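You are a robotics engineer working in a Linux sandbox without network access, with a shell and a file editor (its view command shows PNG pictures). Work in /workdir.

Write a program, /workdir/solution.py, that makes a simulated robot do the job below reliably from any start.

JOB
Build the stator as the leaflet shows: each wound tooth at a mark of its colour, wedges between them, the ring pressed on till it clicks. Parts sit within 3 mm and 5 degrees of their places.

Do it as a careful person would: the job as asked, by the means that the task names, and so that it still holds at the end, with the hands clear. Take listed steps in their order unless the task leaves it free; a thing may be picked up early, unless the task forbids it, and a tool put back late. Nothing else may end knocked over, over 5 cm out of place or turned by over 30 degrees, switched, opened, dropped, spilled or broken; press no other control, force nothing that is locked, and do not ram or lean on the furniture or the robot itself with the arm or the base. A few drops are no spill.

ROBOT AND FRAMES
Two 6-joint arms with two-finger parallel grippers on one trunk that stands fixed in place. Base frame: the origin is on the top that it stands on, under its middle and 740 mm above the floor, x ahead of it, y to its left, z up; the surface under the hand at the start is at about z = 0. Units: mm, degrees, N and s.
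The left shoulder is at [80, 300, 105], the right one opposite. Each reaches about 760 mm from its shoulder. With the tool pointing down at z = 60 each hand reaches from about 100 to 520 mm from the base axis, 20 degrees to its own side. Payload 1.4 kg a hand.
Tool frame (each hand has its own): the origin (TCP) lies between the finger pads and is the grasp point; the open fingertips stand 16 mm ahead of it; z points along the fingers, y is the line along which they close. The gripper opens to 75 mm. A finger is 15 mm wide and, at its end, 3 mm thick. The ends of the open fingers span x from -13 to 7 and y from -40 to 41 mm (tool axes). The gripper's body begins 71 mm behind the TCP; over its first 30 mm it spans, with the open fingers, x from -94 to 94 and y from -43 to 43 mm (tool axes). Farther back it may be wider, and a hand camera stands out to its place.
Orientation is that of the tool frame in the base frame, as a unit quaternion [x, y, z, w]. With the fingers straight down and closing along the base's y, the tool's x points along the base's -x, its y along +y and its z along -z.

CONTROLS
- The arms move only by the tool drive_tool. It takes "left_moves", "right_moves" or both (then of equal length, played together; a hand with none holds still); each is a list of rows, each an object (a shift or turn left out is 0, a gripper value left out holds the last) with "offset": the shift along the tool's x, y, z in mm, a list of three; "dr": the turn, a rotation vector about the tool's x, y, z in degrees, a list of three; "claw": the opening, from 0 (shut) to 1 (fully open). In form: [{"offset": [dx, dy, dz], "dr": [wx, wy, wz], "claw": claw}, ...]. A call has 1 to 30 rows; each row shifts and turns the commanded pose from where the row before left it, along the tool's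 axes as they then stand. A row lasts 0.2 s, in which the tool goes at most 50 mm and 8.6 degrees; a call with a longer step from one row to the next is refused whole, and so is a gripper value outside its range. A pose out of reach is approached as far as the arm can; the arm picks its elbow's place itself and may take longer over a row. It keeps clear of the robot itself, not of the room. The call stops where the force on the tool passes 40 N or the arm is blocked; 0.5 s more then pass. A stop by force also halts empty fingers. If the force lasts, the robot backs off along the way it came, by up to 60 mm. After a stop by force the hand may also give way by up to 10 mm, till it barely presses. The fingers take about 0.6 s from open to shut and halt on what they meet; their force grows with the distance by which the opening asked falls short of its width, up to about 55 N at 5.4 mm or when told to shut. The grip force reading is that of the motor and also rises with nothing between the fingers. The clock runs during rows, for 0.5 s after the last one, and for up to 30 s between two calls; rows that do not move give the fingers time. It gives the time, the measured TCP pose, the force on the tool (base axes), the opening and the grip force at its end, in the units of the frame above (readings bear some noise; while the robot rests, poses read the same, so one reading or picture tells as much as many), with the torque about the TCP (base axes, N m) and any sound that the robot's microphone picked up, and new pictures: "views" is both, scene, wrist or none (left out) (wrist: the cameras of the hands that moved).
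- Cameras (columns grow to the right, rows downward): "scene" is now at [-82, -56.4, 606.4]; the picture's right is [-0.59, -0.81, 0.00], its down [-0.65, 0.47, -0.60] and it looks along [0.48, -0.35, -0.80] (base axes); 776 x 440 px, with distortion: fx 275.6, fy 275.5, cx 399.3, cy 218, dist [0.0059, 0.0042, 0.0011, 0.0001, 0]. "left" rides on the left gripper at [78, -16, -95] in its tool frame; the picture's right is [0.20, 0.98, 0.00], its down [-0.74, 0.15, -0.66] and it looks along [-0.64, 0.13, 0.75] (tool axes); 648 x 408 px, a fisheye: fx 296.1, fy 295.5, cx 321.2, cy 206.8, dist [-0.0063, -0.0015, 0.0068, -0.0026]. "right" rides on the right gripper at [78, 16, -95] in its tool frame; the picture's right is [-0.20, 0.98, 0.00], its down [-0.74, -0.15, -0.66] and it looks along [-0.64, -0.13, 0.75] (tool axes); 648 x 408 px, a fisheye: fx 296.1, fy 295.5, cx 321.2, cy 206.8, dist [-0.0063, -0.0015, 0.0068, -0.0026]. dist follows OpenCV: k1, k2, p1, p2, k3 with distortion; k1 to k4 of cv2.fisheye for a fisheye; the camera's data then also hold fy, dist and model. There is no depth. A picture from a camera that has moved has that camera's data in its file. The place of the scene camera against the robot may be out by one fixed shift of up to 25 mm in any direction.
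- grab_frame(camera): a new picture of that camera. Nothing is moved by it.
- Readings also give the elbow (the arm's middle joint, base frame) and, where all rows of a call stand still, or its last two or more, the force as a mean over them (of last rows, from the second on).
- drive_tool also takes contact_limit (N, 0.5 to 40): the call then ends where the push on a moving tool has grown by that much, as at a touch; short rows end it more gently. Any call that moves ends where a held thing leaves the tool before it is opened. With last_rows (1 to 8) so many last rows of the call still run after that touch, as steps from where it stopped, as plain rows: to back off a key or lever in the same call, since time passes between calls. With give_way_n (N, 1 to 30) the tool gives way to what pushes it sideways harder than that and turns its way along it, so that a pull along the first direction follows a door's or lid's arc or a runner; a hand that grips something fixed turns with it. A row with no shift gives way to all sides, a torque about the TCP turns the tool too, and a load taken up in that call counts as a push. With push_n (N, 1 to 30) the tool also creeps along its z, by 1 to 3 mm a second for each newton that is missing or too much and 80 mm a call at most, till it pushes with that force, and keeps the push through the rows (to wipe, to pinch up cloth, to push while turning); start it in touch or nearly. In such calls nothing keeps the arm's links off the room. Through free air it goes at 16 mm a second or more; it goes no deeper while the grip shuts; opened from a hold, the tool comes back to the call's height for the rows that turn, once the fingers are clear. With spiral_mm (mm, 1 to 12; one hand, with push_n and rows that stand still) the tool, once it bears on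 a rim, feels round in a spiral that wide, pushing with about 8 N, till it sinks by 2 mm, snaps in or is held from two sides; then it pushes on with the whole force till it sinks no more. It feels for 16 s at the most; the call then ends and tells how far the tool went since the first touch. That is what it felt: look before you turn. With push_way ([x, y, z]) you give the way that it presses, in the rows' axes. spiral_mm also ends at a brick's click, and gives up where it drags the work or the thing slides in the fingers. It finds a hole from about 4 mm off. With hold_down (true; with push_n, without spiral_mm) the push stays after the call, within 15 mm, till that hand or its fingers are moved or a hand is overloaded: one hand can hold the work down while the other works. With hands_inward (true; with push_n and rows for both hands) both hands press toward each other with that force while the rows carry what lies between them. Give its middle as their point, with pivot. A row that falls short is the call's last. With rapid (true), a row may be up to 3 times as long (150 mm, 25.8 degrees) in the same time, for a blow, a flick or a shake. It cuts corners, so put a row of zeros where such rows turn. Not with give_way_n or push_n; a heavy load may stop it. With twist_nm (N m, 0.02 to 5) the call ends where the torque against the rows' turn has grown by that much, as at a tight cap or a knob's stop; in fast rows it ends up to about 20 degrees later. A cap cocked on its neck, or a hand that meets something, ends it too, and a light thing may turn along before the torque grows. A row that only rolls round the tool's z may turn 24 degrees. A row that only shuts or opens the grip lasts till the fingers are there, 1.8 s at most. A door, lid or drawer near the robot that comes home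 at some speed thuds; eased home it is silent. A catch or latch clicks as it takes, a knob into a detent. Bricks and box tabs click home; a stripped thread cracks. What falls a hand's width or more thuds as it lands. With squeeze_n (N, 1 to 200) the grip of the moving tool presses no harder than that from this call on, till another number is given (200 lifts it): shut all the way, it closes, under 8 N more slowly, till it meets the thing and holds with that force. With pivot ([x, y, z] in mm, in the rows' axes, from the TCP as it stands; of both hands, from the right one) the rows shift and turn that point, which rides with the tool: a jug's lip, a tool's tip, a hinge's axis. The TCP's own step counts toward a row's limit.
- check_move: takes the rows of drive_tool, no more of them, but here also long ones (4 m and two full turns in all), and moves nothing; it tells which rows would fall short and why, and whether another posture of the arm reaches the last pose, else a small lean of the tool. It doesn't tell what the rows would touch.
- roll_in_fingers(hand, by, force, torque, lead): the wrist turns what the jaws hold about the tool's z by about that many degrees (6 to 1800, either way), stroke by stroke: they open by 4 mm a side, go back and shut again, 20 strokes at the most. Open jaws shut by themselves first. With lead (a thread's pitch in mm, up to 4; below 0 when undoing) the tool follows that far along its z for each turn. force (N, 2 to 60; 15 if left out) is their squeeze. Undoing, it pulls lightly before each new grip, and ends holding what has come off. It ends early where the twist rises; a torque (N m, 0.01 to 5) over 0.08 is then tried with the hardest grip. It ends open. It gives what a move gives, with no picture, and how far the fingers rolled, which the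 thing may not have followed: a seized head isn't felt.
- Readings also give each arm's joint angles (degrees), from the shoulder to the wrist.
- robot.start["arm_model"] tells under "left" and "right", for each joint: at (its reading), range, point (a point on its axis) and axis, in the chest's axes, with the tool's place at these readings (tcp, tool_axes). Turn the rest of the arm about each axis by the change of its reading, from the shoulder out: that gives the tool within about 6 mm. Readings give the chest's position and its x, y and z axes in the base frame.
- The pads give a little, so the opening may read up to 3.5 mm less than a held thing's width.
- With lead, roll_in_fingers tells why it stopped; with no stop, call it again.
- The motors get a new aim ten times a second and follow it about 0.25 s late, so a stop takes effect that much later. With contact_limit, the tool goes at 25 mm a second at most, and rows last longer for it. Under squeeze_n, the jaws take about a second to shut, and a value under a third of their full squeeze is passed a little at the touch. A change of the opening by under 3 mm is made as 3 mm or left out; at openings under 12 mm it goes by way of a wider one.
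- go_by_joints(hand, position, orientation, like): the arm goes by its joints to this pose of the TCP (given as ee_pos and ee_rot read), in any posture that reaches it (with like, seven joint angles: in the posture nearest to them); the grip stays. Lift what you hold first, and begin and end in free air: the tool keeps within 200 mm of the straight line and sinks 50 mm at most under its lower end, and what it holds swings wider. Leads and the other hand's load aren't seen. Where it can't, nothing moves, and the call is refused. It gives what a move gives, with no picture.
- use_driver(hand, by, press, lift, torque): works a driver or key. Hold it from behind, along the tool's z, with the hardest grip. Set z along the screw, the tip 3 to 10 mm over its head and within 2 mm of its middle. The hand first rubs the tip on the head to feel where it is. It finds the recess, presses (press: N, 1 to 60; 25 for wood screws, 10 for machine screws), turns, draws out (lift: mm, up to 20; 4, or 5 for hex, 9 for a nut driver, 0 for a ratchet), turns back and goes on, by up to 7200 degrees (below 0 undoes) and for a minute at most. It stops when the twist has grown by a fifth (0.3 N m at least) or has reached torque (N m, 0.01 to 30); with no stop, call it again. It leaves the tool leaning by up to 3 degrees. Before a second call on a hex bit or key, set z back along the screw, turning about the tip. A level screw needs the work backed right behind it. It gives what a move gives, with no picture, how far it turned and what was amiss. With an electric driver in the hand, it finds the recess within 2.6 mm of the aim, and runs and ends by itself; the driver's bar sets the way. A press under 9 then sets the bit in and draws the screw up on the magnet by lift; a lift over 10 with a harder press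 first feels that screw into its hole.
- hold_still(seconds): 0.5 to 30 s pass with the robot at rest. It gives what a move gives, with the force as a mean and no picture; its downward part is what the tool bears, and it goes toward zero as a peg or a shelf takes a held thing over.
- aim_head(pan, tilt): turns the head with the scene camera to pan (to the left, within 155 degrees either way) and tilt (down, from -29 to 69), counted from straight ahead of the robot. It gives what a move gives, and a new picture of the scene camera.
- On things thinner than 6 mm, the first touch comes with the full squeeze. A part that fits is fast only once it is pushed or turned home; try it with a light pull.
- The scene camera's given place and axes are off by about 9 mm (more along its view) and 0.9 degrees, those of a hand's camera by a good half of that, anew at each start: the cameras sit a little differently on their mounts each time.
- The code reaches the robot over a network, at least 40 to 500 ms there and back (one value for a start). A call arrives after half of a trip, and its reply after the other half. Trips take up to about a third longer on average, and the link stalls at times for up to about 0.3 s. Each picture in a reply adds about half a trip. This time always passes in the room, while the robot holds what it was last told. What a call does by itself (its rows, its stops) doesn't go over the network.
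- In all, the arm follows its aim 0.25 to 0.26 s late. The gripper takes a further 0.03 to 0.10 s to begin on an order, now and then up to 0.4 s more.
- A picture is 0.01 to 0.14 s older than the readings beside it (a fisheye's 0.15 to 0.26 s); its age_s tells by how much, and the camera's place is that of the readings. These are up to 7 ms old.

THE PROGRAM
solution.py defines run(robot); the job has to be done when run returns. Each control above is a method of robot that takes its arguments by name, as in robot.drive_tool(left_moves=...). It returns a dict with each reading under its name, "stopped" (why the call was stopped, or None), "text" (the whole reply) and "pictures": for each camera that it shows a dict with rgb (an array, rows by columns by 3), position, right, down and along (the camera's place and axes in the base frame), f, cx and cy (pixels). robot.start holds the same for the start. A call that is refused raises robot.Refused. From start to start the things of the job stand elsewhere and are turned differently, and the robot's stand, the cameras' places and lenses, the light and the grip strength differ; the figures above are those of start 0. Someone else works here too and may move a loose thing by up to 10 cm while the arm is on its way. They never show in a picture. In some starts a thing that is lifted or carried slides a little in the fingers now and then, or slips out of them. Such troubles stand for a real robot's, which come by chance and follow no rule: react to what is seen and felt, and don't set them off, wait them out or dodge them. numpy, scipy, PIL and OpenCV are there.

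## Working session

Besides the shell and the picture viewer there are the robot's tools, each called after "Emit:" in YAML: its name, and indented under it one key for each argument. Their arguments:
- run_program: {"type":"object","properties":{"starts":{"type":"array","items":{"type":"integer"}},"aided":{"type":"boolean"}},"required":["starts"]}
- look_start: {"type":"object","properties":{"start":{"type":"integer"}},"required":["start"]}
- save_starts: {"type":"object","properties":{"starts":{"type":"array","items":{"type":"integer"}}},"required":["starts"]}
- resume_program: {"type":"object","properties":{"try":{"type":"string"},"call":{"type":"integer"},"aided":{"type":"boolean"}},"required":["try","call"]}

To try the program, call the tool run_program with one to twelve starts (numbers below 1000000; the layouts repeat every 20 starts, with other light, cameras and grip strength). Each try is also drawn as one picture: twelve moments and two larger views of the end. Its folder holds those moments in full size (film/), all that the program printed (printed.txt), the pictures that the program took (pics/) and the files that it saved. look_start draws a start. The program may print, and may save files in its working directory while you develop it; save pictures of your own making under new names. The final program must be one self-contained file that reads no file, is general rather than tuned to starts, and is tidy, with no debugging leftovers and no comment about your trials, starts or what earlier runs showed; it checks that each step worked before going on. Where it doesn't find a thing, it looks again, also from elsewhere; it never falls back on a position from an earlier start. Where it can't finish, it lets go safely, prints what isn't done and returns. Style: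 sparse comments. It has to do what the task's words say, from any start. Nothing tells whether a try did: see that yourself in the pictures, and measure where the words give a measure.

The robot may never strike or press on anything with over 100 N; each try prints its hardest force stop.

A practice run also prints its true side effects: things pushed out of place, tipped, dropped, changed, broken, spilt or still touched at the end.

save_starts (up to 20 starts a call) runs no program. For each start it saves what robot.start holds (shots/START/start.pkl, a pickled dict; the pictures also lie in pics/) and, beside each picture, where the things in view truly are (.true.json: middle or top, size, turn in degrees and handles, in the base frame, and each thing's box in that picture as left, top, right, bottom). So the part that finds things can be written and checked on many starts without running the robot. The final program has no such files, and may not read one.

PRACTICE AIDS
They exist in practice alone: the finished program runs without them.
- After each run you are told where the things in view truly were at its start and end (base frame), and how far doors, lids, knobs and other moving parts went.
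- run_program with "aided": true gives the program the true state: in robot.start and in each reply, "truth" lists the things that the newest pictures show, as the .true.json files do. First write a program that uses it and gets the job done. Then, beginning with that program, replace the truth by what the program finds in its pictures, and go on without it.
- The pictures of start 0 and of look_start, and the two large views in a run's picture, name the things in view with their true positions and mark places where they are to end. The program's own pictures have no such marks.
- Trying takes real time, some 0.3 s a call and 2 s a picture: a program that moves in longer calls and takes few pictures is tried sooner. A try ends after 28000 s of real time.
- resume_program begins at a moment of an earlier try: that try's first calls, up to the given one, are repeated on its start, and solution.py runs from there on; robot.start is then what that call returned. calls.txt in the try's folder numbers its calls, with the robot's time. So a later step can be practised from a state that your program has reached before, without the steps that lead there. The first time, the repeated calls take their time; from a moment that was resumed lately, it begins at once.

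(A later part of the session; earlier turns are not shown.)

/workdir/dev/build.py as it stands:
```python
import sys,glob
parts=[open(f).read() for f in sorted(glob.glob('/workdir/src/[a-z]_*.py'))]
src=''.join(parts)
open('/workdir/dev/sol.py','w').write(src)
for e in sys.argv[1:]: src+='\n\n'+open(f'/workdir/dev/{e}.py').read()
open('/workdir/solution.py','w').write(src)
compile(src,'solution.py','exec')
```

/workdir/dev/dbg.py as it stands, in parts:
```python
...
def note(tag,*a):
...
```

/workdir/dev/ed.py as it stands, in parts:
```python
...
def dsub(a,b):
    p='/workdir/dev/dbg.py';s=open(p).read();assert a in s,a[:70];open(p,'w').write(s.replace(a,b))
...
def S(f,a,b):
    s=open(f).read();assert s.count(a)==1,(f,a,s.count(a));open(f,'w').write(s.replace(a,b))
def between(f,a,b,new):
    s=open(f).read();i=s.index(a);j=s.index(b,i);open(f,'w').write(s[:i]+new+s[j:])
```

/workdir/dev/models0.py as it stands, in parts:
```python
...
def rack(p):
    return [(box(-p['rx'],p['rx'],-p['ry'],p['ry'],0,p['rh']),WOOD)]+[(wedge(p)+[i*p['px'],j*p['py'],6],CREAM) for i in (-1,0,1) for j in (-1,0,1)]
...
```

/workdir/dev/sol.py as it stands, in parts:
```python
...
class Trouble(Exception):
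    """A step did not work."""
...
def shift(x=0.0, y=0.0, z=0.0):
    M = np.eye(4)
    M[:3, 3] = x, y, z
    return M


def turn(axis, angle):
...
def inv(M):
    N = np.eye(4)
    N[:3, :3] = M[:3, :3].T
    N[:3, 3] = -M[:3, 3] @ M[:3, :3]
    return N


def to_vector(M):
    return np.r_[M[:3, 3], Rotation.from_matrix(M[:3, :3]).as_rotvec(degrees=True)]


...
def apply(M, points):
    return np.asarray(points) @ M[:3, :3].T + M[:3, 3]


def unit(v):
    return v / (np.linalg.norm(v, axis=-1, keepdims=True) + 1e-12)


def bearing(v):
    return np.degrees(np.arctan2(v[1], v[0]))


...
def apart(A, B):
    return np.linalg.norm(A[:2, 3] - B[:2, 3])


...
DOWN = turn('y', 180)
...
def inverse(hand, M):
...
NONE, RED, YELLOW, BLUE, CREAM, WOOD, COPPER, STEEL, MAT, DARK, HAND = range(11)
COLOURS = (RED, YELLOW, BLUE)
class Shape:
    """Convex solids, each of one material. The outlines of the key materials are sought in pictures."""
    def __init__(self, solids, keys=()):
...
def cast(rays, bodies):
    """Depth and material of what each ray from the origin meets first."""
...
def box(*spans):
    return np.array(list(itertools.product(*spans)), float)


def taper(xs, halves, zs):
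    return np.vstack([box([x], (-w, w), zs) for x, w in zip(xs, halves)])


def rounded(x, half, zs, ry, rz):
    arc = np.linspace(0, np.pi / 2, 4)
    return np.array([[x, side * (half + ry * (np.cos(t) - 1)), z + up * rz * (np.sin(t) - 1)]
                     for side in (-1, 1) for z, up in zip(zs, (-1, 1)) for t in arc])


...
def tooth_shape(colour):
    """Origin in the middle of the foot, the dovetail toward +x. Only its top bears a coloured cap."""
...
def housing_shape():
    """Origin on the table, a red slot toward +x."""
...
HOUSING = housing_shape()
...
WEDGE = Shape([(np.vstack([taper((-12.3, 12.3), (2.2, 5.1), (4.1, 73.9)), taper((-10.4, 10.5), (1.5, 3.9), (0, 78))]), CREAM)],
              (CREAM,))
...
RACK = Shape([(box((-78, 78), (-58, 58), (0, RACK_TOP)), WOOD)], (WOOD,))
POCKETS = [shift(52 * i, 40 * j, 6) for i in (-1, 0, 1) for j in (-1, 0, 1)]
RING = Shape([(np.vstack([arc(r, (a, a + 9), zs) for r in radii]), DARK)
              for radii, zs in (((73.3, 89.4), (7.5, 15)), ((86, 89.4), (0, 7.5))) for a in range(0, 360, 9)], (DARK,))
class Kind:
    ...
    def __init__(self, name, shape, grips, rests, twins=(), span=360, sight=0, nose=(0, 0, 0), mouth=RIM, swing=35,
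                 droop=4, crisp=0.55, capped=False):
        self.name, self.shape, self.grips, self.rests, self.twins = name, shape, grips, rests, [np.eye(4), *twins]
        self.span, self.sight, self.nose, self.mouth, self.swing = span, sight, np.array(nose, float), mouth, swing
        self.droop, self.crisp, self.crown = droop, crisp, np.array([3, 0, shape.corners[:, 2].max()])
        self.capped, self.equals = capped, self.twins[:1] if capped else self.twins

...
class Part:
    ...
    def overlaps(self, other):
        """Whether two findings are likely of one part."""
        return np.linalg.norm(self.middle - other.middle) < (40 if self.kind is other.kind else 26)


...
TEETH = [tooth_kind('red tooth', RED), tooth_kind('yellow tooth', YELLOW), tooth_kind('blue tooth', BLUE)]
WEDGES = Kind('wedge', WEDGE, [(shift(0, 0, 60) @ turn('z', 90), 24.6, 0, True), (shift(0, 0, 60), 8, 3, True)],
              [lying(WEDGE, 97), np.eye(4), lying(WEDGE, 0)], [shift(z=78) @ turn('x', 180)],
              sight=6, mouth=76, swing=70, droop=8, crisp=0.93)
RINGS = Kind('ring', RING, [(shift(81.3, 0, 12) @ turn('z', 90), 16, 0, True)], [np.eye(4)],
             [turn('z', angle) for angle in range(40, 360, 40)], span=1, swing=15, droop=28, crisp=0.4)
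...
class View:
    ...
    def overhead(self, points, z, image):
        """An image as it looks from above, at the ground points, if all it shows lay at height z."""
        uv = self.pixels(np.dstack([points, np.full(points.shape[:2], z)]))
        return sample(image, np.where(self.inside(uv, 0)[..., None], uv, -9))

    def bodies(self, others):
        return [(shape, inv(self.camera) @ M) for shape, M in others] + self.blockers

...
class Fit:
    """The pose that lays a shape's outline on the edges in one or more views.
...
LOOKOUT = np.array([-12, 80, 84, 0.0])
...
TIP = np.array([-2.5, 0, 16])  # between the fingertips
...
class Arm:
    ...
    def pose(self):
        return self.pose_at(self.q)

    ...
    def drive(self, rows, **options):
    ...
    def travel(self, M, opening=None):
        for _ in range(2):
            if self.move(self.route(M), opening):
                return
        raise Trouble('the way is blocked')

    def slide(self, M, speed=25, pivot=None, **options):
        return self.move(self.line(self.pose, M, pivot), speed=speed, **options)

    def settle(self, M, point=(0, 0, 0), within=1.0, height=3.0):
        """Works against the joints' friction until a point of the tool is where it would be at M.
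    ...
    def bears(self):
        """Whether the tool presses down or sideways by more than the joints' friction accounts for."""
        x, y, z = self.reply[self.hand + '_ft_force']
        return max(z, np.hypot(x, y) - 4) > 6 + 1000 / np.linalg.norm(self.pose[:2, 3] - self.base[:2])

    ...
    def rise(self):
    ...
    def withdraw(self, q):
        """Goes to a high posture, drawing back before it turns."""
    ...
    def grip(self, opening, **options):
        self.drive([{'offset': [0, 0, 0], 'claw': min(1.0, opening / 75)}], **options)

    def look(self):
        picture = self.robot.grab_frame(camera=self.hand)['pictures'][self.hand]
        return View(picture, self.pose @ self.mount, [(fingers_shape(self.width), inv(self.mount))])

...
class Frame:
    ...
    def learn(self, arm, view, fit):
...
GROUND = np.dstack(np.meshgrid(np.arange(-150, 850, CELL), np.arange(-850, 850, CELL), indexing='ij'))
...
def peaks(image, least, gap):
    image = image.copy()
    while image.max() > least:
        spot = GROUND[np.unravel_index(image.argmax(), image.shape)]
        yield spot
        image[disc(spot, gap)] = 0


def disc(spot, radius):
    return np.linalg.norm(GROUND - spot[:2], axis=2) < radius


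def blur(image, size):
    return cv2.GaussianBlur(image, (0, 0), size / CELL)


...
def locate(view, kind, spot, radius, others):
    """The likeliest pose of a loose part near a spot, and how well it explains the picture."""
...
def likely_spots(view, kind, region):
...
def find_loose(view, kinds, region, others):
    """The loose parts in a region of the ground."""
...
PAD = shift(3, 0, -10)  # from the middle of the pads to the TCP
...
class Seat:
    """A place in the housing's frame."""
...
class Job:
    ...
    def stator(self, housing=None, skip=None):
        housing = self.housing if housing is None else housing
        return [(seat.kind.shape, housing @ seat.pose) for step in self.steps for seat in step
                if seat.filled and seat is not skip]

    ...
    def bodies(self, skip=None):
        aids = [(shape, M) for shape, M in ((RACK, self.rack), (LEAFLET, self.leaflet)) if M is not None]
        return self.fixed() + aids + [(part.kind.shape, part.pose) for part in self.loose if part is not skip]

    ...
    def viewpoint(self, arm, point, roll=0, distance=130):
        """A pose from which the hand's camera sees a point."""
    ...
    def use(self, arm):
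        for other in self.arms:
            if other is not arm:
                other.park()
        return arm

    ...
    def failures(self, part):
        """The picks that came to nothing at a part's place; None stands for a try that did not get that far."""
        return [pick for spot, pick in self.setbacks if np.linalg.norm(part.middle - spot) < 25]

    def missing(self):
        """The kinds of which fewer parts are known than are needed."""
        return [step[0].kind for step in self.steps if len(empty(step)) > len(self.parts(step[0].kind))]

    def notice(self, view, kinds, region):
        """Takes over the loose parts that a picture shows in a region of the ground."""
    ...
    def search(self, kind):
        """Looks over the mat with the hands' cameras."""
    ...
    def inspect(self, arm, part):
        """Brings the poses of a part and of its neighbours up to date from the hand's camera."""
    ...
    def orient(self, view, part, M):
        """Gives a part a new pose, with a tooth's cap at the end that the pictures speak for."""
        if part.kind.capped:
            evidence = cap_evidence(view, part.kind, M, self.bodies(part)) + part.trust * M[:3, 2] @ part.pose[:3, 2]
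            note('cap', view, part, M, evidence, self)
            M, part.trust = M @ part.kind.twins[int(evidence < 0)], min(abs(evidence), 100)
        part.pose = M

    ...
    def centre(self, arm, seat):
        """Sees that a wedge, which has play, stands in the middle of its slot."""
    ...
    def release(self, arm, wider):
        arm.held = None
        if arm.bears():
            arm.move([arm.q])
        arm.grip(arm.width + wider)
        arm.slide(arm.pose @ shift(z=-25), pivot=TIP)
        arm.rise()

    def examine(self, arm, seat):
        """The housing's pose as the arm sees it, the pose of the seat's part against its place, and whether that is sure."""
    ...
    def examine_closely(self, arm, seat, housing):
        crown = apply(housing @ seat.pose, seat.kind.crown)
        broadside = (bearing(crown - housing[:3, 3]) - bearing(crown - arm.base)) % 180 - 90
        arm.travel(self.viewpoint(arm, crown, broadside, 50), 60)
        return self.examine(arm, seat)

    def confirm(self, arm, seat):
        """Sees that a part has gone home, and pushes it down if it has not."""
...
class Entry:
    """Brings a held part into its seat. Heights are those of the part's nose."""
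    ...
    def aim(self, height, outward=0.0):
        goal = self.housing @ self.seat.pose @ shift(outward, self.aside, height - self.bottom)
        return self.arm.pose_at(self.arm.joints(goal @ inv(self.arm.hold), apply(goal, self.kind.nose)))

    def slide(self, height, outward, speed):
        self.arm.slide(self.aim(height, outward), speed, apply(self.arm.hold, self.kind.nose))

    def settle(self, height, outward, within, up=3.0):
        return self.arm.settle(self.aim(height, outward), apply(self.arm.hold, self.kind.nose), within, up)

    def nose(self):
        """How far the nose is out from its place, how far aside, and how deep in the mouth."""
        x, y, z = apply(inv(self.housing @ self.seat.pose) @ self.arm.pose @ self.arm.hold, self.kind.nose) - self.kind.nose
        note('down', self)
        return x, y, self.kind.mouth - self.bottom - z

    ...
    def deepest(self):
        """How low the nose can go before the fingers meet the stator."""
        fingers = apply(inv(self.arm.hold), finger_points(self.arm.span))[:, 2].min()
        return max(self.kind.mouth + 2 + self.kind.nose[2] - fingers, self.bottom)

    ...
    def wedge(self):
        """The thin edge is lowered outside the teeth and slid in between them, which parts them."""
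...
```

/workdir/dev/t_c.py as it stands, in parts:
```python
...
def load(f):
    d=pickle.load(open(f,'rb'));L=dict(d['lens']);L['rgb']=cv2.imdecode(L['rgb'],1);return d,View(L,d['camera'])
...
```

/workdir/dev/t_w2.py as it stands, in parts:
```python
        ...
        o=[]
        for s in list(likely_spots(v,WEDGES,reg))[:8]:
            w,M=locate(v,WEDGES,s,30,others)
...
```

```bash
cd /workdir/dev; cat t_c.py | head -20; cat ed.py; cat > t_ref.py <<'E'
from t_c import *
import time
SEATS=[[turn('z',40*k)@shift(58.2,0,8) for k in range(f,9,3)] for f in range(3)]+[[turn('z',20+40*k)@shift(57.2,0,8) for k in range(9)],[shift(z=55.5)]]
KINDS=TEETH+[WEDGES,RINGS]
def shape_of(zs):
    sol=[]
    for k in range(9):
        M=turn('z',40*k)@shift(58.2,0,8);c=COLOURS[k%3]
        def flange(xs, half): return np.vstack([rounded(x, half, (0, 68), 3.8, 3.8) for x in xs])
        sol+=[(apply(M,flange((-14.5,-12.6),13.35)),c),(apply(M,flange((7.5,9.5),18.2)),c),(apply(M,box((-12.6,7.5),(-7,7),(60,68))),c)]
    return Shape(sol,COLOURS)
CAPS=shape_of(0);print(len(CAPS.points))
for f in sorted(glob.glob('/workdir/runs/057_start*/v*_confirm.pkl'))[::int(sys.argv[1])]:
    d,v=load(f)
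    if not d['filled'][4][0]: continue
    H0=d['housing'];st=[(k.shape,H0@p) for k,ps in zip(KINDS,SEATS) for p in ps]
    t0=time.time();H=Fit([(v,HOUSING)],H0,(5,5,5,.7,.7,.7),st);t1=time.time()
    R=Fit([(v,RING)],H0@SEATS[4][0],(4,4,3,1,1,.1),[(HOUSING,H0)]+st[:-1]);t2=time.time()
    T=Fit([(v,CAPS)],H0,(5,5,5,.7,.7,.7),[(HOUSING,H0)]+st);t3=time.time()
    print(f[-25:-12],'H %.2f/%d'%(H.score,H.count),'R %.2f'%R.score,to_vector(inv(H0@SEATS[4][0])@R.pose)[:3].round(1),'T %.2f/%d'%(T.score,T.count),to_vector(inv(H0@shift(z=80))@T.pose@shift(z=80)).round(1),'%.1f %.1f %.1f'%(t1-t0,t2-t1,t3-t2))
E
export OMP_NUM_THREADS=1; python t_ref.py 2
```

```text
import sys,pickle,glob,re
sys.path.insert(0,'/workdir/dev')
from sol import *
def load(f):
    d=pickle.load(open(f,'rb'));L=dict(d['lens']);L['rgb']=cv2.imdecode(L['rgb'],1);return d,View(L,d['camera'])
if __name__=='__main__':
  rows=[]
  for R in sorted(glob.glob('/workdir/runs/05[0467]_start*')):
    f=R+'/v001_survey.pkl'
    try: d,v=load(f)
    except Exception: continue
    m=re.search(r'survey .*rack \[(\S+) (\S+)\]',open(R+'/log.txt',errors='ignore').readline() if 0 else [l for l in open(R+'/log.txt',errors='ignore') if ' survey ' in l][0])
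    mat=np.median(v.rgb[v.maps[MAT]>.5],0)
    if not m: print(R[-12:],'no rack',mat);continue
    c=np.array([float(m[1]),float(m[2])]);P=GROUND[disc(c,50)];px=sample(v.rgb,v.pixels(np.c_[P,np.full(len(P),27.7)])[None])[0]
    lg=np.log(px+6);a=lg[:,0]-lg[:,1];ok=px.max(1)>np.percentile(px.max(1),50)
    wood=np.median(px[ok&(a>np.percentile(a[ok],60))],0);top=np.median(px[px[:,2]>np.percentile(px[:,2],96)],0)
    uv=v.pixels(np.c_[P,np.full(len(P),27.7)])[None];rows.append((mat[1],R[-12:],mat,wood,top,sample(v.maps[WOOD],uv).mean(),sample(v.maps[CREAM],uv).mean()))
  rows.sort(key=lambda r:r[0])
  for r in rows[:3]+rows[3:-10:4]+rows[-10:]: print(r[1],*[x.astype(int) for x in r[2:5]],'wood %.2f cream %.2f'%r[5:])
def sub(f,a,b,n=1):
    p='/workdir/src/'+f;s=open(p).read();assert s.count(a)>=1,(f,a[:70]);open(p,'w').write(s.replace(a,b) if n==0 else s.replace(a,b,n))
def dsub(a,b):
    p='/workdir/dev/dbg.py';s=open(p).read();assert a in s,a[:70];open(p,'w').write(s.replace(a,b))
g='g_job.py'
A,B,C,D,E,F,G=['/workdir/src/'+n+'.py' for n in('a_geom','b_shapes','c_vision','d_arm','e_find','f_plan','g_job')]
def S(f,a,b):
    s=open(f).read();assert s.count(a)==1,(f,a,s.count(a));open(f,'w').write(s.replace(a,b))
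def between(f,a,b,new):
    s=open(f).read();i=s.index(a);j=s.index(b,i);open(f,'w').write(s[:i]+new+s[j:])
4526
start286/v133 H 0.94/63 R 0.71 [-0.5 -1.1  0.2] T 0.82/97 [ 0.  -1.2 -1.5 -0.6 -0.2 -0. ] 0.4 0.3 0.4
start286/v135 H 0.90/62 R 0.72 [ 0.2 -0.1  1. ] T 0.76/279 [ 0.1  0.1  1.  -0.1 -0.4 -0.1] 0.3 0.3 0.5
start286/v137 H 0.94/58 R 0.64 [ 0.4 -0.   0.1] T 0.74/238 [ 0.5  0.  -0.2  0.1 -0.2  0. ] 0.4 0.3 0.4
start286/v139 H 1.00/14 R 0.74 [ 0.2 -0.4 -0.8] T 0.77/274 [ 0.7 -0.3 -0.7  0.2  0.7 -0. ] 0.3 0.3 0.4
start286/v141 H 0.00/0 R 0.74 [1.7 1.9 0.6] T 0.74/195 [ 1.8  1.8  1.  -0.5 -0.   0.1] 0.1 0.3 0.4
start286/v143 H 1.00/65 R 0.71 [ 0.3 -0.6  1.1] T 0.80/249 [ 0.8  0.   1.  -0.5  0.3 -0. ] 0.3 0.3 0.4
start286/v145 H 0.99/61 R 0.63 [ 0.6 -0.4  2.4] T 0.76/233 [ 0.9 -0.2  2.2 -0.2  0.1  0.4] 0.4 0.3 0.4
start286/v147 H 0.97/73 R 0.71 [-0.6 -1.2 -0.2] T 0.66/177 [-0.5 -0.7 -0.2  0.2 -0.3  0.3] 0.3 0.3 0.4
start286/v149 H 0.90/63 R 0.71 [ 0.4 -0.   0.3] T 0.66/165 [ 0.6 -0.1 -0.7 -0.5 -0.8  0.2] 0.3 0.3 0.4
start286/v151 H 0.99/67 R 0.71 [ 0.5 -0.6  0.8] T 0.70/200 [ 0.7 -0.6  0.3 -0.2 -0.2  0.5] 0.3 0.3 0.4
start286/v153 H 0.00/0 R 0.73 [-1.3  0.2  0.1] T 0.64/162 [-0.7  0.1  0.   0.3  0.5  0.4] 0.1 0.3 0.4
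start292/v129 H 0.94/26 R 0.79 [-3.2 -0.9  1.5] T 0.82/47 [-0.6 -0.7 -0.9 -0.1 -0.1 -0.3] 0.3 0.3 0.4
start292/v131 H 0.32/7 R 0.72 [-1.8  0.5  1.3] T 0.83/85 [ 0.9  0.4 -1.5  0.4 -0.3  0.5] 0.3 0.3 0.4
start292/v133 H 0.74/96 R 0.67 [-2.4 -1.1  2.1] T 0.87/98 [ 0.2 -1.  -1.3  0.6  0.4  0.1] 0.4 0.4 0.4
start292/v135 H 0.81/107 R 0.62 [-1.9  0.3  1.7] T 0.91/126 [ 1.1  0.8 -1.7 -0.5  0.5 -0.1] 0.4 0.4 0.4
start292/v137 H 1.00/20 R 0.75 [-3.7 -2.1  2.7] T 0.85/235 [-1.2 -1.5 -0.3 -0.3 -0.3  0.8] 0.3 0.3 0.4
start297/v166 H 0.74/14 R 0.82 [-0.8 -1.8 -1.7] T 0.80/83 [-0.1 -1.7 -0.6  0.7  0.6 -0.2] 0.3 0.3 0.4
start297/v168 H 1.00/30 R 0.74 [-1.1  1.  -0.6] T 0.75/36 [-0.9  1.  -2.5  0.2 -0.2  0.8] 0.3 0.3 0.4
start297/v170 H 0.00/0 R 0.76 [ 1.2  3.2 -0.8] T 0.76/110 [ 1.5  2.6 -1.9  0.7 -0.4  0.1] 0.1 0.3 0.4
start297/v172 H 0.00/0 R 0.77 [-1.6 -1.3 -1. ] T 0.53/89 [-2.1 -0.8 -1.5 -1.  -0.4  0.1] 0.1 0.3 0.4
start297/v174 H 0.90/17 R 0.68 [0.3 0.3 0.8] T 0.62/169 [-0.1  0.3  0.   0.5 -0.4  0.1] 0.3 0.3 0.4
start297/v176 H 1.00/27 R 0.71 [0.1 0.8 0.2] T 0.78/77 [-0.3  0.8 -0.7  0.4 -0.4  0.6] 0.3 0.3 0.4
start297/v178 H 1.00/30 R 0.74 [ 2.4 -1.9  0.9] T 0.66/145 [ 1.6 -1.2  0.4  0.5 -0.5 -1.3] 0.3 0.3 0.4
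start297/v180 H 0.93/28 R 0.73 [ 0.6 -0.3  0.6] T 0.69/159 [ 0.4  0.4 -0.9  0.6 -0.5  0. ] 0.3 0.3 0.4
start297/v182 H 1.00/32 R 0.73 [ 1.1 -3.   0.3] T 0.68/153 [ 1.1 -2.7 -0.4  0.2 -0.1 -1. ] 0.3 0.3 0.4
start297/v184 H 0.00/0 R 0.76 [ 1.5  2.4 -0.3] T 0.70/145 [ 1.2  2.8 -0.7 -0.1 -0.6  0.1] 0.1 0.3 0.4
start297/v186 H 1.00/32 R 0.74 [ 0.7 -0.6 -0. ] T 0.56/52 [-0.5  0.3 -0.2 -0.  -0.2  0.4] 0.3 0.3 0.4
start297/v188 H 1.00/30 R 0.69 [ 1.1 -2.2  1.2] T 0.66/162 [ 0.7 -1.7  0.7  0.3 -0.4 -0.8] 0.3 0.3 0.4
start297/v190 H 0.00/0 R 0.76 [ 0.7  2.1 -0.2] T 0.74/170 [ 0.6  2.6 -0.6 -0.1 -0.7  0. ] 0.1 0.3 0.4
start297/v192 H 1.00/30 R 0.68 [ 1.2 -0.7  1.3] T 0.67/198 [ 0.4  0.1  0.9 -0.1 -0.4 -0.5] 0.3 0.3 0.4
start297/v194 H 0.00/0 R 0.76 [ 1.9  2.1 -0.2] T 0.73/140 [ 1.5  2.9 -0.7 -0.5 -0.8  1.6] 0.1 0.3 0.4
start297/v196 H 1.00/34 R 0.66 [ 1.5 -0.9  1.5] T 0.73/199 [ 0.6 -0.2  1.2 -0.  -0.3 -0.7] 0.3 0.3 0.4
start297/v198 H 1.00/27 R 0.77 [ 2.4 -1.1 -0.7] T 0.76/111 [ 2.8 -0.7 -0.7  0.1  0.9  0.4] 0.3 0.3 0.4
start297/v200 H 0.98/66 R 0.73 [ 0.5 -0.9  0. ] T 0.75/55 [ 0.6 -0.7 -0.9  0.2  0.1 -0.1] 0.3 0.3 0.4
start297/v202 H 1.00/32 R 0.74 [-0.1 -0.7 -0.7] T 0.47/61 [-0.1  0.9 -0.7 -0.6 -0.5  0.1] 0.3 0.3 0.4
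start297/v204 H 0.00/0 R 0.88 [ 1.   1.2 -5. ] T 0.91/48 [ 1.8  1.6 -6.2 -0.1 -0.2 -0.2] 0.1 0.2 0.3
```

```bash
cd /workdir; for d in runs/056_start* runs/054_start*; do echo -n "${d: -3} "; grep -a 's end filled' $d/log.txt | sed -E 's/.*filled //; s/tooth min/T/; s/wedge min/W/' | cut -c1-190; done
```

```text
229 [3, 3, 3, 9, 1] clicked True t 907  T [-0.7 -0.6 0.0 -1.1 0.0] max [0.3 0.9 0.0 0.9 0.0] W [-0.8 -0.9 0.0 -1.1 0.0] max [0.5 0.9 0.0 -0.1 0.0]
232 [3, 3, 3, 9, 1] clicked True t 1364  T [-0.6 -0.7 0.0 0.1 0.0] max [0.2 0.7 0.0 1.1 0.0] W [-2.0 -0.6 0.0 -0.9 0.0] max [2.9 0.5 0.0 0.1 0.0]
261 [3, 3, 3, 9, 1] clicked True t 818  T [-0.8 -0.3 0.0 0.1 0.0] max [0.1 0.4 0.0 2.1 0.0] W [-1.2 -0.8 0.0 -0.9 0.0] max [1.6 0.3 0.0 2.1 0.0]
262 [3, 3, 3, 9, 1] clicked True t 821  T [-1.2 -0.6 0.0 -0.9 0.0] max [0.3 0.5 0.0 0.1 0.0] W [-0.6 -0.7 0.0 0.1 0.0] max [1.2 0.6 0.0 0.1 0.0]
264 [3, 3, 3, 9, 1] clicked True t 944  T [-1.1 -0.8 0.0 -1.1 0.0] max [0.2 0.5 0.0 0.9 0.0] W [-0.4 -0.9 0.0 -0.1 0.0] max [2.1 0.3 0.0 0.9 0.0]
266 [3, 3, 3, 9, 1] clicked True t 895  T [-0.8 -0.6 0.0 0.3 0.0] max [0.5 0.5 0.0 2.3 0.0] W [-0.4 -0.5 0.0 0.3 0.0] max [2.5 0.3 0.0 2.3 1.0]
269 [3, 3, 3, 9, 1] clicked True t 874  T [-0.8 -0.4 0.0 -0.1 0.0] max [0.1 0.4 0.0 0.9 0.0] W [-1.2 -1.1 0.0 -1.1 0.0] max [1.0 0.6 0.0 -0.1 0.0]
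270 [3, 3, 3, 9, 1] clicked True t 732  T [-0.8 -0.4 0.0 -2.2 0.0] max [0.4 0.3 0.0 0.8 0.0] W [-1.6 -0.6 0.0 -1.2 0.0] max [1.7 0.4 0.0 0.8 0.0]
271 [3, 3, 3, 9, 1] clicked True t 998  T [-0.8 -0.8 0.0 -2.1 0.0] max [0.1 1.0 0.0 0.9 0.0] W [-1.2 -0.6 0.0 -2.1 0.0] max [1.6 1.5 0.0 -0.1 0.0]
272 [3, 3, 3, 8, 0] clicked False t 894  T [-0.9 -0.6 0.0 -1.0 0.0] max [0.3 0.8 0.0 0.0 0.0] W [0.0 -0.8 -43.0 -1.0 0.0] max [315.7 114.0 0.0 170.0 90.0]
273 [3, 3, 3, 9, 1] clicked True t 867  T [-0.2 -0.8 0.0 -0.9 0.0] max [0.1 0.5 0.0 1.1 0.0] W [-0.7 -0.6 0.0 -0.9 0.0] max [1.8 0.7 0.0 1.1 0.0]
276 [3, 3, 3, 9, 1] clicked True t 782  T [-1.1 -1.0 0.0 -0.9 0.0] max [0.2 1.0 0.0 1.1 0.0] W [-0.9 -0.9 0.0 0.1 0.0] max [1.5 0.8 0.0 1.1 0.0]
220 [3, 3, 3, 9, 1] clicked True t 848  T [-0.7 -0.3 0.0 -2.1 0.0] max [0.1 0.3 0.0 0.9 0.0] W [-0.8 -0.6 0.0 -1.1 0.0] max [1.4 0.8 0.0 -0.1 0.0]
223 [3, 3, 3, 9, 1] clicked True t 874 teeth in 8
225 [3, 3, 3, 9, 1] clicked True t 962  T [-0.7 -0.7 0.0 -2.0 0.0] max [0.8 0.8 0.0 2.0 0.0] W [-1.5 -0.9 0.0 -1.0 0.0] max [2.0 0.7 0.0 1.0 0.0]
227 [3, 3, 3, 9, 1] clicked True t 751  T [-0.8 -0.3 0.0 0.0 0.0] max [0.1 0.4 0.0 0.0 0.0] W [-1.2 -0.8 0.0 -1.0 0.0] max [0.9 0.5 0.0 0.0 0.0]
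228 [3, 3, 3, 9, 1] clicked True t 749  T [-1.4 -0.5 0.0 -1.8 0.0] max [0.2 0.5 0.0 0.2 0.0] W [-1.5 -1.0 0.0 -0.8 0.0] max [2.0 0.7 0.0 0.2 0.0]
229 [3, 3, 3, 9, 1] clicked True t 1302  T [-0.9 -0.6 0.0 -2.0 0.0] max [0.3 0.8 0.0 1.0 180.0] W [-0.4 -0.9 0.0 -3.0 0.0] max [1.0 0.9 0.0 1.0 0.0]
232 [3, 3, 3, 9, 1] clicked True t 1205  T [-1.0 -0.5 0.0 -2.0 0.0] max [0.2 0.5 0.0 2.0 180.0] W [-1.3 -0.2 0.0 -2.0 0.0] max [1.5 0.8 0.0 2.0 0.0]
234 [3, 3, 3, 9, 1] clicked True t 1132  T [-1.1 -0.9 0.0 -2.1 0.0] max [0.6 1.0 0.0 2.9 0.0] W [-0.7 -1.3 0.0 -1.1 0.0] max [1.2 0.9 0.0 1.9 0.0]
235 [3, 3, 3, 9, 1] clicked True t 1081  T [-0.8 -0.8 0.0 -3.1 0.0] max [0.1 1.0 0.0 1.9 0.0] W [-1.2 -0.8 0.0 -3.1 0.0] max [1.7 0.5 0.0 0.9 0.0]
237 [3, 3, 3, 9, 1] clicked True t 760  T [-0.9 -0.8 0.0 -4.1 0.0] max [0.4 0.9 0.0 0.9 0.0] W [-0.9 -0.2 0.0 -3.1 0.0] max [0.9 0.7 0.0 0.9 0.0]
238 [3, 3, 3, 9, 1] clicked True t 873  T [-0.7 -0.3 0.0 -0.8 0.0] max [-0.0 0.4 0.0 3.2 0.0] W [-0.3 -0.9 0.0 -0.8 0.0] max [1.1 0.6 0.0 3.2 0.0]
239 [3, 3, 3, 9, 1] clicked True t 877  T [-0.4 -0.5 0.0 -2.1 0.0] max [0.6 0.7 0.0 1.9 0.0] W [-1.4 -1.0 0.0 -2.1 0.0] max [1.6 1.0 0.0 1.9 0.0]
```

```bash
cd /workdir/dev; cp -r ../src /tmp/src_057b; cat > p1.py <<'E'
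from ed import *
# --- shapes
S(B,'def tooth_shape(colour):','def tooth_solids(colour):')
between(B,"    return Shape([(flange((-14.5, -12.6), 13.35), colour)","def housing_shape",'''    return [(flange((-14.5, -12.6), 13.35), colour), (flange((7.5, 9.5), 18.2), colour),
            (box((-12.6, 7.5), (-7, 7), (60, 68)), colour), (winding, COPPER),
            (taper((-18.3, -14.5), (13.9, 8.1), steel), STEEL), (box((9.5, 10.9), (-6.8, 6.8), steel), STEEL),
            (taper((10.9, 19.5), (3.8, 7), steel), STEEL)]


''')
S(B,'def housing_shape():','def housing_solids():')
S(B,"    return Shape(solids, COLOURS)\n","    return solids\n")
S(B,"HOUSING = housing_shape()\n",'''SLOTS = [turn('z', 40 * k) @ shift(58.2, 0, 8) for k in range(9)]
HOUSING = Shape(housing_solids(), COLOURS)
WOUND = Shape(housing_solids() + [(apply(slot, corners), material) for slot, colour in zip(SLOTS, COLOURS * 3)
                                  for corners, material in tooth_solids(colour)], COLOURS)  # with all its teeth
''')
S(B,"    shape = tooth_shape(colour)\n","    shape = Shape(tooth_solids(colour), (colour,))\n")
S(G,'''        self.steps = [[Seat(kind, turn('z', 40 * k) @ shift(58.2, 0, 8)) for k in range(first, 9, 3)]
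                      for first, kind in enumerate(TEETH)]
''','''        self.steps = [[Seat(kind, slot) for slot in SLOTS[first::3]] for first, kind in enumerate(TEETH)]
''')
S(F,"        self.fitter = None  # the arm that filled it\n","")
S(G,"        seat.filled, seat.fitter = True, arm\n","        seat.filled = True\n")
# --- examine
between(G,'''        view = arm.look()
        housing = Fit([(view, HOUSING)], self.housing, (5, 5, 5, 0.7, 0.7, 0.7), self.stator())
        if housing.score > 0.5:''','''        place = housing.pose if housing.score > 0.4 else self.housing
        others = [(HOUSING, place)] + self.stator(place, seat)
        shape, home''','''        view = arm.look()
        housing = self.fit_housing(view)
        if housing.score > 0.5:
            self.frame.learn(arm, view, housing)
''')
S(G,'''        housing = Fit([(view, HOUSING)], self.housing, (5, 5, 5, 0.7, 0.7, 0.7), self.stator())
        place = housing.pose if housing.score > 0.4 else self.housing
        others = [(HOUSING, place)] + self.stator(place, seat)
        ring =''','''        housing = self.fit_housing(view)
        place = housing.pose if housing.score > 0.4 else self.housing
        others = [(HOUSING, place)] + self.stator(place, seat)
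        ring =''')
S(G,'''        others = self.stator() + [(arm.held.kind.shape, arm.pose @ arm.hold)]
        fit = Fit([(view, HOUSING)], self.housing, (5, 5, 5, 0.7, 0.7, 0.7), others)
''','''        fit = self.fit_housing(view, (arm.held.kind.shape, arm.pose @ arm.hold))
''')
S(G,'''    def sight(self, arm):
''','''    def fit_housing(self, view, *others):
        shape, others = HOUSING, [*self.stator(), *others]
        if self.steps[-1][0].filled:  # the ring hides the marks on the rim
            shape, others = WOUND, [(each, M) for each, M in others if each in (WEDGE, RING)]
        return Fit([(view, shape)], self.housing, (5, 5, 5, 0.7, 0.7, 0.7), others)

    def sight(self, arm):
''')
# --- centre / review
between(G,"    def centre(self, arm, seat):","    def release(",'''    def centre(self, arm, seat):
        """Sees that a wedge, which has play, stands in the middle of its slot."""
        for window in np.linspace(1.4, 2.6, 8):
            housing, error = self.confirm(arm, seat)
            outward = (apply(error, WEDGES.crown) - WEDGES.crown)[0]
            if abs(outward) < window:
                return
            if arm is self.handy(seat):
                Entry(self, arm, seat, housing).recentre(outward)
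            else:
                arm = self.use(self.handy(seat))
                self.overlook(arm, seat)
        raise Trouble('a wedge does not stay in its place')

    def handy(self, seat):
        return self.nearest((self.housing @ seat.pose)[:3, 3])

    def review(self):
        """Goes over the wedges again, since each one that moves shifts the teeth that hold its neighbours."""
        while self.unreviewed:
            seat = min(self.unreviewed, key=lambda each: self.handy(each).parked)
            arm = self.use(self.handy(seat))
            self.overlook(arm, seat)
            _, error, _ = self.examine(arm, seat)
            if error is None or np.linalg.norm(apply(error, WEDGES.crown) - WEDGES.crown) > 1.8:
                self.centre(arm, seat)
                neighbours = [each for each in self.steps[3] if each.filled and apart(each.pose, seat.pose) < 50]
                self.unreviewed += [each for each in neighbours if each not in self.unreviewed]
            self.unreviewed.remove(seat)

''')
between(G,"    def examine_closely(","    def confirm(",'''    def overlook(self, arm, seat):
        """Brings the hand's camera close to a seat, from the side."""
        crown = apply(self.housing @ seat.pose, seat.kind.crown)
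        broadside = (bearing(crown - self.housing[:3, 3]) - bearing(crown - arm.base)) % 180 - 90
        arm.travel(self.viewpoint(arm, crown, broadside, 50), 60)

''')
S(G,"                housing, error, _ = self.examine_closely(arm, seat, housing)\n","                self.overlook(arm, seat)\n                housing, error, _ = self.examine(arm, seat)\n")
S(G,"    def parts(self, kind):",'''    def nearest(self, point):
        return min(self.arms, key=lambda arm: np.linalg.norm(arm.base - point))

    def parts(self, kind):''')
S(G,"        entry = Entry(self, arm, seat)\n        for each","        entry = Entry(self, arm, seat, self.housing)\n        for each")
S(G,'''    def __init__(self, job, arm, seat):
        self.job, self.arm, self.seat, self.kind, self.housing = job, arm, seat, seat.kind, job.housing
''','''    def __init__(self, job, arm, seat, housing):
        self.job, self.arm, self.seat, self.kind, self.housing = job, arm, seat, seat.kind, housing
''')
between(G,"    def wedge(self):","    def ring(self):",'''    def wedge(self):
        """The thin edge is lowered outside the teeth and slid in between them, which parts them."""
        outside = 22
        self.slide(84, outside, 15)
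        self.settle(83, outside, 1.5)
        self.sight()
        self.settle(83, outside, 1.2, 4)
        self.slide(66.5, outside, 8)
        if not self.settle(66.5, outside, 3, 1.5):
            return False
        for height, speed in ((66.5, 6), (54, 6), (36, 10), (0, 10)):
            self.slide(max(height, self.deepest()), 0, speed)
            outward, aside, depth = self.nose()
            if self.arm.bears() or np.hypot(outward, aside) > 7:
                return depth > 30
        return depth > 15

    def recentre(self, outward):
        """Takes a standing wedge by its top and moves it to the middle of its slot."""
        arm, home = self.arm, self.housing @ self.seat.pose
        frame, arm.span, _, _ = WEDGES.grips[0]
        arm.hold = min((inv(frame @ turn('z', flip) @ DOWN @ PAD) for flip in (0, 180)),
                       key=lambda hold: abs(inverse(arm.hand, home @ inv(hold))[5]))
        low = self.deepest()
        arm.travel(self.aim(low + 18, outward), arm.span + 12)
        self.settle(low + 14, outward, 1.5)
        self.slide(low, outward, 6)
        self.settle(low - 0.5, outward, 2, 1.2)
        miss = apply(inv(home) @ arm.pose, TIP) - apply(inv(home) @ self.aim(low, outward), TIP)
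        note('regrip', miss)
        if (np.abs(miss) > (5, 4, 3)).any():
            return arm.rise()
        arm.grip(0, 15)
        if abs(arm.width - arm.span) < 4:
            x, _, z = (inv(home) @ arm.pose @ arm.hold)[:3, 3] + (-0.8 * outward, 0, self.bottom)
            self.slide(z + 3, x, 6)
            self.settle(z + 2, x, 0.7, 1.5)
        note('regrip', arm.width, self.depth())
        self.job.release(arm, max(9, arm.span + 7 - arm.width))

''')
S(D,'''    def grip(self, opening, **options):
        self.drive([{'offset': [0, 0, 0], 'claw': min(1.0, opening / 75)}], **options)
''','''    def grip(self, opening, force=200):
        self.drive([{'offset': [0, 0, 0], 'claw': min(1.0, opening / 75)}], squeeze_n=force)
''')
# --- rack memory, strays
S(G,"        self.mat = self.free = self.lost = None\n","        self.mat = self.free = None\n")
S(G,"        self.loose, self.pockets, self.setbacks, self.unreviewed = [], list(POCKETS), [], []\n","        self.loose, self.pockets = [], list(POCKETS)\n        self.setbacks, self.mishaps, self.unreviewed = [], [], []\n")
S(G,"        self.loose, self.rack = [], None if self.pockets else self.rack\n","        self.forget()\n")
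S(G,'''    def scene(self):''','''    def forget(self):
        """Forgets where the loose parts are, but for those in the rack."""
        self.loose = [part for part in self.loose if part.pocket is not None]

    def strike(self, part):
        """Takes a part off the list of the loose ones."""
        self.loose.remove(part)
        self.pockets = [pocket for pocket in self.pockets if pocket is not part.pocket]

    def scene(self):''')
S(G,'''        self.loose.remove(part)
        self.pockets = [each.pocket for each in self.loose if each.pocket is not None] if part.pocket is not None else self.pockets
''','''        self.strike(part)
''')
S(G,"        arm.rise()\n        self.loose = []\n","        arm.rise()\n        self.forget()\n")
S(G,"                self.loose = []\n            best","                self.forget()\n            best")
S(G,"                self.lost = next((arm.pose[:3, 3] for arm in self.arms if not arm.parked), None)\n","                self.mishaps += [arm.pose[:3, 3] * (1, 1, 0) for arm in self.arms if not arm.parked]\n")
S(G,'''            raise Trouble('the rack is not where it was')''','''            self.rack, self.loose = None, []
            raise Trouble('the rack is not where it was')''')
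S(G,'''        part.pose = fit.pose

    # ---''','''        if fit.score < 0.4:
            self.strike(part)
            raise Trouble('a wedge is not in its pocket')
        part.pose = fit.pose

    # ---''')
between(G,"    def search(self, kind):","    def inspect(",'''    def search(self, kind):
        """Looks with the hands' cameras, first where things went wrong and then all over the mat."""
        def wanted():
            return all(len(self.failures(part)) > 2 for part in self.parts(kind))

        def scan(arm):
            view = arm.look()
            self.notice(view, self.missing(), disc(view.camera[:2, 3], 450))
            note('search', self, view)

        for roll, spot in itertools.product((-60, 60), self.mishaps[:-4:-1]):
            with contextlib.suppress(Trouble):
                if wanted():
                    arm = self.use(self.nearest(spot))
                    arm.travel(self.viewpoint(arm, spot, roll, 160), 75)
                    scan(arm)
        hint = np.mean([part.middle for part in self.loose if part.kind in TEETH] + [self.housing[:3, 3]], 0)
        lookouts = [(arm.base + apply(turn('z', yaw + roll / 4.5), (300, 0, 0)), arm, np.r_[yaw, LOOKOUT, roll])
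                    for arm in self.arms for yaw in (-55, -18, 18, 55) for roll in (-90, 90)]
        for spot, arm, q in sorted(lookouts, key=lambda each: np.linalg.norm(each[0] - hint)):
            if wanted() and self.mat[disc(spot, 120)].any():
                self.use(arm).withdraw(q)
                scan(arm)

''')
S(G,"        if worth < (0.25 if M is None or abs(M[2, 2]) > 0.9 else 0.15):\n","        if worth < max(part.kind.least, 0.25 if M is None or abs(M[2, 2]) > 0.9 else 0.15):\n")
S(G,'''        self.loose = [other for other in self.loose if other.pocket is not None or not Part(part.kind, M).overlaps(other)] + [part]
        self.orient(view, part, M)
''','''        self.orient(view, part, M)
        self.add(part)
''')
S(G,'''        racked = [part for part in self.loose if part.pocket is not None]
        if self.rack is not None:
            others += [(RACK, self.rack)] + [(WEDGE, part.pose) for part in racked]
        for part in find_loose(view, [kind for kind in kinds if kind is not WEDGES or WEDGES in self.missing()], region, others):
            self.loose = [other for other in self.loose if other in racked or not part.overlaps(other)] + [part]
''','''        if self.rack is not None:
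            others += [(RACK, self.rack)] + [(WEDGE, part.pose) for part in self.loose if part.pocket is not None]
        sought = [kind for kind in kinds if kind is not WEDGES or WEDGES in self.missing()]
        for part in find_loose(view, sought, region, others):
            self.add(part)
''')
S(G,'''    def strike(self, part):
        """Takes a part off the list of the loose ones."""
''','''    def add(self, part):
        self.loose = [other for other in self.loose if other.pocket is not None or not part.overlaps(other)] + [part]

    def strike(self, part):
''')
S(B,"droop=4, crisp=0.55, capped=False):","droop=4, crisp=0.55, least=0.0, capped=False):")
S(B,"        self.capped, self.equals = capped,","        self.least, self.capped, self.equals = least, capped,")
S(B,"crisp: the least score of a sound fit in the fingers\n","crisp: the least score of a sound fit in the fingers\n    least: the least worth of a finding, where other things have its colour\n")
S(B,"crisp=0.93)","crisp=0.93, least=0.52)")
between(E,"def likely_spots(","    distance = np.hypot",'''def likely_spots(view, kind, region, others):
    if kind is not RINGS:
        seen = view.overhead(GROUND, kind.sight, view.maps[kind.shape.keys[0]])
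        if kind is WEDGES:
            rays = unit(apply(inv(view.camera) @ shift(z=kind.sight), np.pad(GROUND.reshape(-1, 2), ((0, 0), (0, 1)))))
            known = np.uint8(cast(rays, view.bodies(others))[1] == CREAM).reshape(seen.shape)
            seen = seen * (1 - cv2.dilate(known, np.ones((3, 3))))
            _, labels, sizes, _ = cv2.connectedComponentsWithStats(np.uint8(blur(seen, 4) > 0.3))
            seen = seen * (sizes[labels, cv2.CC_STAT_AREA] < 1000)  # the leaflet and the arms are pale too, but larger
        return peaks(blur(seen, 10) * region, 0.06 if kind is WEDGES else 0.08, 45)
''')
between(E,"    found = [(*locate(view, kind, spot, 30, others), kind)","            part = Part(kind, M)",'''    found = [(*locate(view, kind, spot, 30, others), kind) for kind in kinds
             for spot in itertools.islice(likely_spots(view, kind, region, others), 12 if kind is WEDGES else 6)]
    parts = []
    for worth, M, kind in sorted(found, key=lambda each: -each[0]):
        near = M is not None and np.linalg.norm((M - view.camera)[:3, 3]) < 330
        if M is not None and (kind is RINGS or worth > max(kind.least, 0.28 if near else 0.17)):
''')
dsub(",fitters=[s.fitter and s.fitter.hand for s in job.steps[3]],",",mishaps=job.mishaps,")
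dsub("    for s,h in zip(job.steps[3],d.get('fitters',['left']*9)): s.fitter=job.arms[h=='right']\n","    job.mishaps=d.get('mishaps',[])\n    for p in job.loose:\n        if p.pocket is not None: p.pocket=next(q for q in job.pockets if np.allclose(q,p.pocket))\n")
E
python p1.py && python build.py dbg && sed -i 's/likely_spots(v,WEDGES,reg))\[:8\]/likely_spots(v,WEDGES,reg,others))[:12]/' t_w2.py && cat t_w3.py; grep -n "grip(" ../src/*.py | grep -v "def " | cut -c1-120 | wc -l; export OMP_NUM_THREADS=1; timeout 560 python t_w2.py 3 2>&1 | cut -c1-230
```

```text
from t_c import *
for R in sorted(glob.glob('/workdir/runs/057_start*')):
    T0=pickle.load(open(R+'/v001_survey.pkl','rb'))['truth'];W=[t for t in T0 if 'wedge' in t['name']];rack=shift(*W[4]['centre'][:2])@turn('z',W[4]['yaw'])
    fs=sorted(glob.glob(R+'/v*_search.pkl'));fs=fs[::max(1,len(fs)//5)][:5]
    for f in fs:
        d,v=load(f);v.blockers=[];reg=disc(v.camera[:2,3],450)&~disc(d['housing'][:2,3],95)&(GROUND[...,0]>30)&(GROUND[...,0]<600)&(np.abs(GROUND[...,1])<450)
        others=[(HOUSING,d['housing']),(RACK,rack)]+[(WEDGE,rack@p) for p in d['pockets']];o=[]
        for s in list(likely_spots(v,WEDGES,reg))[:8]:
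            w,M=locate(v,WEDGES,s,30,others)
            if w>.3: o.append('%.2f%s%s'%(w,apply(M,WEDGE.middle).round().astype(int),'L' if tilt(M)>30 else ''))
        print(R[-3:],f[-15:-11],len(d['pockets']),' '.join(o))
8
281 v046 7 True 0.59[ 376 -210    4]L 0.47[519  43  40] TRUE [] 2s
281 v084 4 True 0.74[193 -24   3]L 0.56[ 375 -211    4]L 0.43[121 386   4]L 0.42[514  42  39] 0.36[104 473  13]L TRUE [[197.0, -15.0, 4.0]] 2s
281 v109 3 True 0.74[195 -20   3]L 0.59[ 379 -207    4]L 0.40[124 389   4]L 0.42[514  45  39] TRUE [[197.0, -15.0, 4.0]] 2s
281 v124 2 True 0.74[196 -20   3]L 0.60[ 379 -207    4]L 0.42[514  45  39] 0.75[196 -20   3]L 0.39[ 367 -205    3]L TRUE [[197.0, -15.0, 4.0]] 2s
286 v051 7 True 0.77[ 324 -244    4]L 0.31[ 126 -423   13]L 0.80[ 322 -244    5]L 0.31[ 112 -485   11]L 0.41[603 147  38] 0.77[ 325 -242    2]L TRUE [] 1s
286 v087 0 True 0.69[190  99  39] 0.33[ 128 -439    4]L 0.36[ 127 -444    4]L 0.36[ 119 -477   12]L 0.40[ 131 -412   13]L 0.40[602 145  38] TRUE [[194.0, 98.0, 39.0], [355.0, -220.0, 6.0]] 1s
288 v048 7 True 0.73[154 148   4]L 0.31[677 533  39] 0.32[556 529   2]L TRUE [[145.0, 141.0, 4.0]] 1s
288 v073 4 True 0.73[154 149   4]L 0.70[ 173 -135    3]L 0.35[677 533  39] 0.31[554 529   3]L TRUE [[145.0, 141.0, 4.0], [168.0, -144.0, 4.0]] 1s
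288 v100 1 True 0.75[ 240 -115    4]L 0.73[153 149   4]L 0.37[677 534  39] 0.75[ 240 -115    4]L 0.31[496 224  12]L TRUE [[145.0, 141.0, 4.0], [327.0, 92.0, 47.0]] 1s
288 v112 1 False 0.76[ 240 -115    4]L 0.73[153 149   4]L 0.34[677 534  39] 0.76[ 240 -115    4]L 0.32[496 224  12]L TRUE [[145.0, 141.0, 4.0], [327.0, 92.0, 47.0]] 1s
292 v052 7 True 0.47[167  67  31]L TRUE [[157.0, 67.0, 32.0]] 2s
292 v097 0 True 0.86[ 158 -120    3]L 0.36[150 384   3]L 0.50[145 429  13]L 0.49[145 434  12]L 0.30[555 463   5]L 0.86[ 158 -120    3]L 0.33[316 220  40] TRUE [[300.0, 220.0, 47.0], [147.0, -121.0, 4.0]] 1s
295 v051 7 True 0.79[222  43   3]L 0.38[120 437   4]L 0.38[120 439   4]L 0.40[128 403   4]L 0.34[601 540   3]L 0.39[110 486   4]L 0.37[ 127 -403   12]L TRUE [[221.0, 37.0, 4.0]] 2s
295 v082 2 True 0.65[177 -98  31]L 0.79[221  44   3]L 0.71[ 178 -100   39]L 0.35[119 439   4]L 0.40[120 446   4]L 0.36[126 396   4]L 0.30[607 535   4]L 0.43[ 126 -404   13]L TRUE [[179.0, -104.0, 32.0], [221.0, 37.0, 4.0]] 2s
295 v095 1 True 0.79[221  44   3]L 0.36[123 425   4]L 0.42[116 444   4]L 0.30[607 534   3]L 0.37[ 124 -403    4]L 0.41[104 478  12]L TRUE [[178.0, -104.0, 32.0], [221.0, 37.0, 4.0]] 1s
295 v107 1 True 0.79[221  44   3]L 0.40[124 437  12]L 0.37[124 435  12]L 0.33[598 541   3]L 0.40[127 414  13]L 0.37[ 126 -403   13]L 0.51[116 472  12]L TRUE [[178.0, -104.0, 32.0], [221.0, 37.0, 4.0]] 1s
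297 v053 7 True 0.75[140  12   4]L 0.75[139  12   4]L 0.38[501 127   4]L TRUE [[145.0, 10.0, 4.0]] 2s
297 v103 1 True 0.74[139  13   4]L 0.75[139  13   4]L 0.82[263 215  39] 0.39[500 127   3]L TRUE [[145.0, 10.0, 4.0], [266.0, 215.0, 39.0]] 2s
272 v065 2 True 0.71[315  47   3]L 0.33[586 207   4]L TRUE [[306.0, 48.0, 4.0]] 1s
272 v088 0 True 0.37[620 208   6]L 0.71[315  47   3]L 0.42[619 208   6]L 0.32[584 208   4]L TRUE [[306.0, 48.0, 4.0]] 1s
272 v103 0 True 0.35[620 206   6]L 0.37[619 206   6]L 0.82[ 216 -141    3]L 0.82[ 216 -141    3]L TRUE [[208.0, -143.0, 4.0]] 1s
272 v112 0 True 0.36[621 209   6]L 0.41[620 209   6]L 0.83[239 -94   3]L 0.33[141 394   4]L 0.41[139 417  13]L 0.83[239 -94   3]L 0.34[136 430  13]L 0.35[585 200  11]L TRUE [[231.0, -95.0, 4.0]] 1s
```

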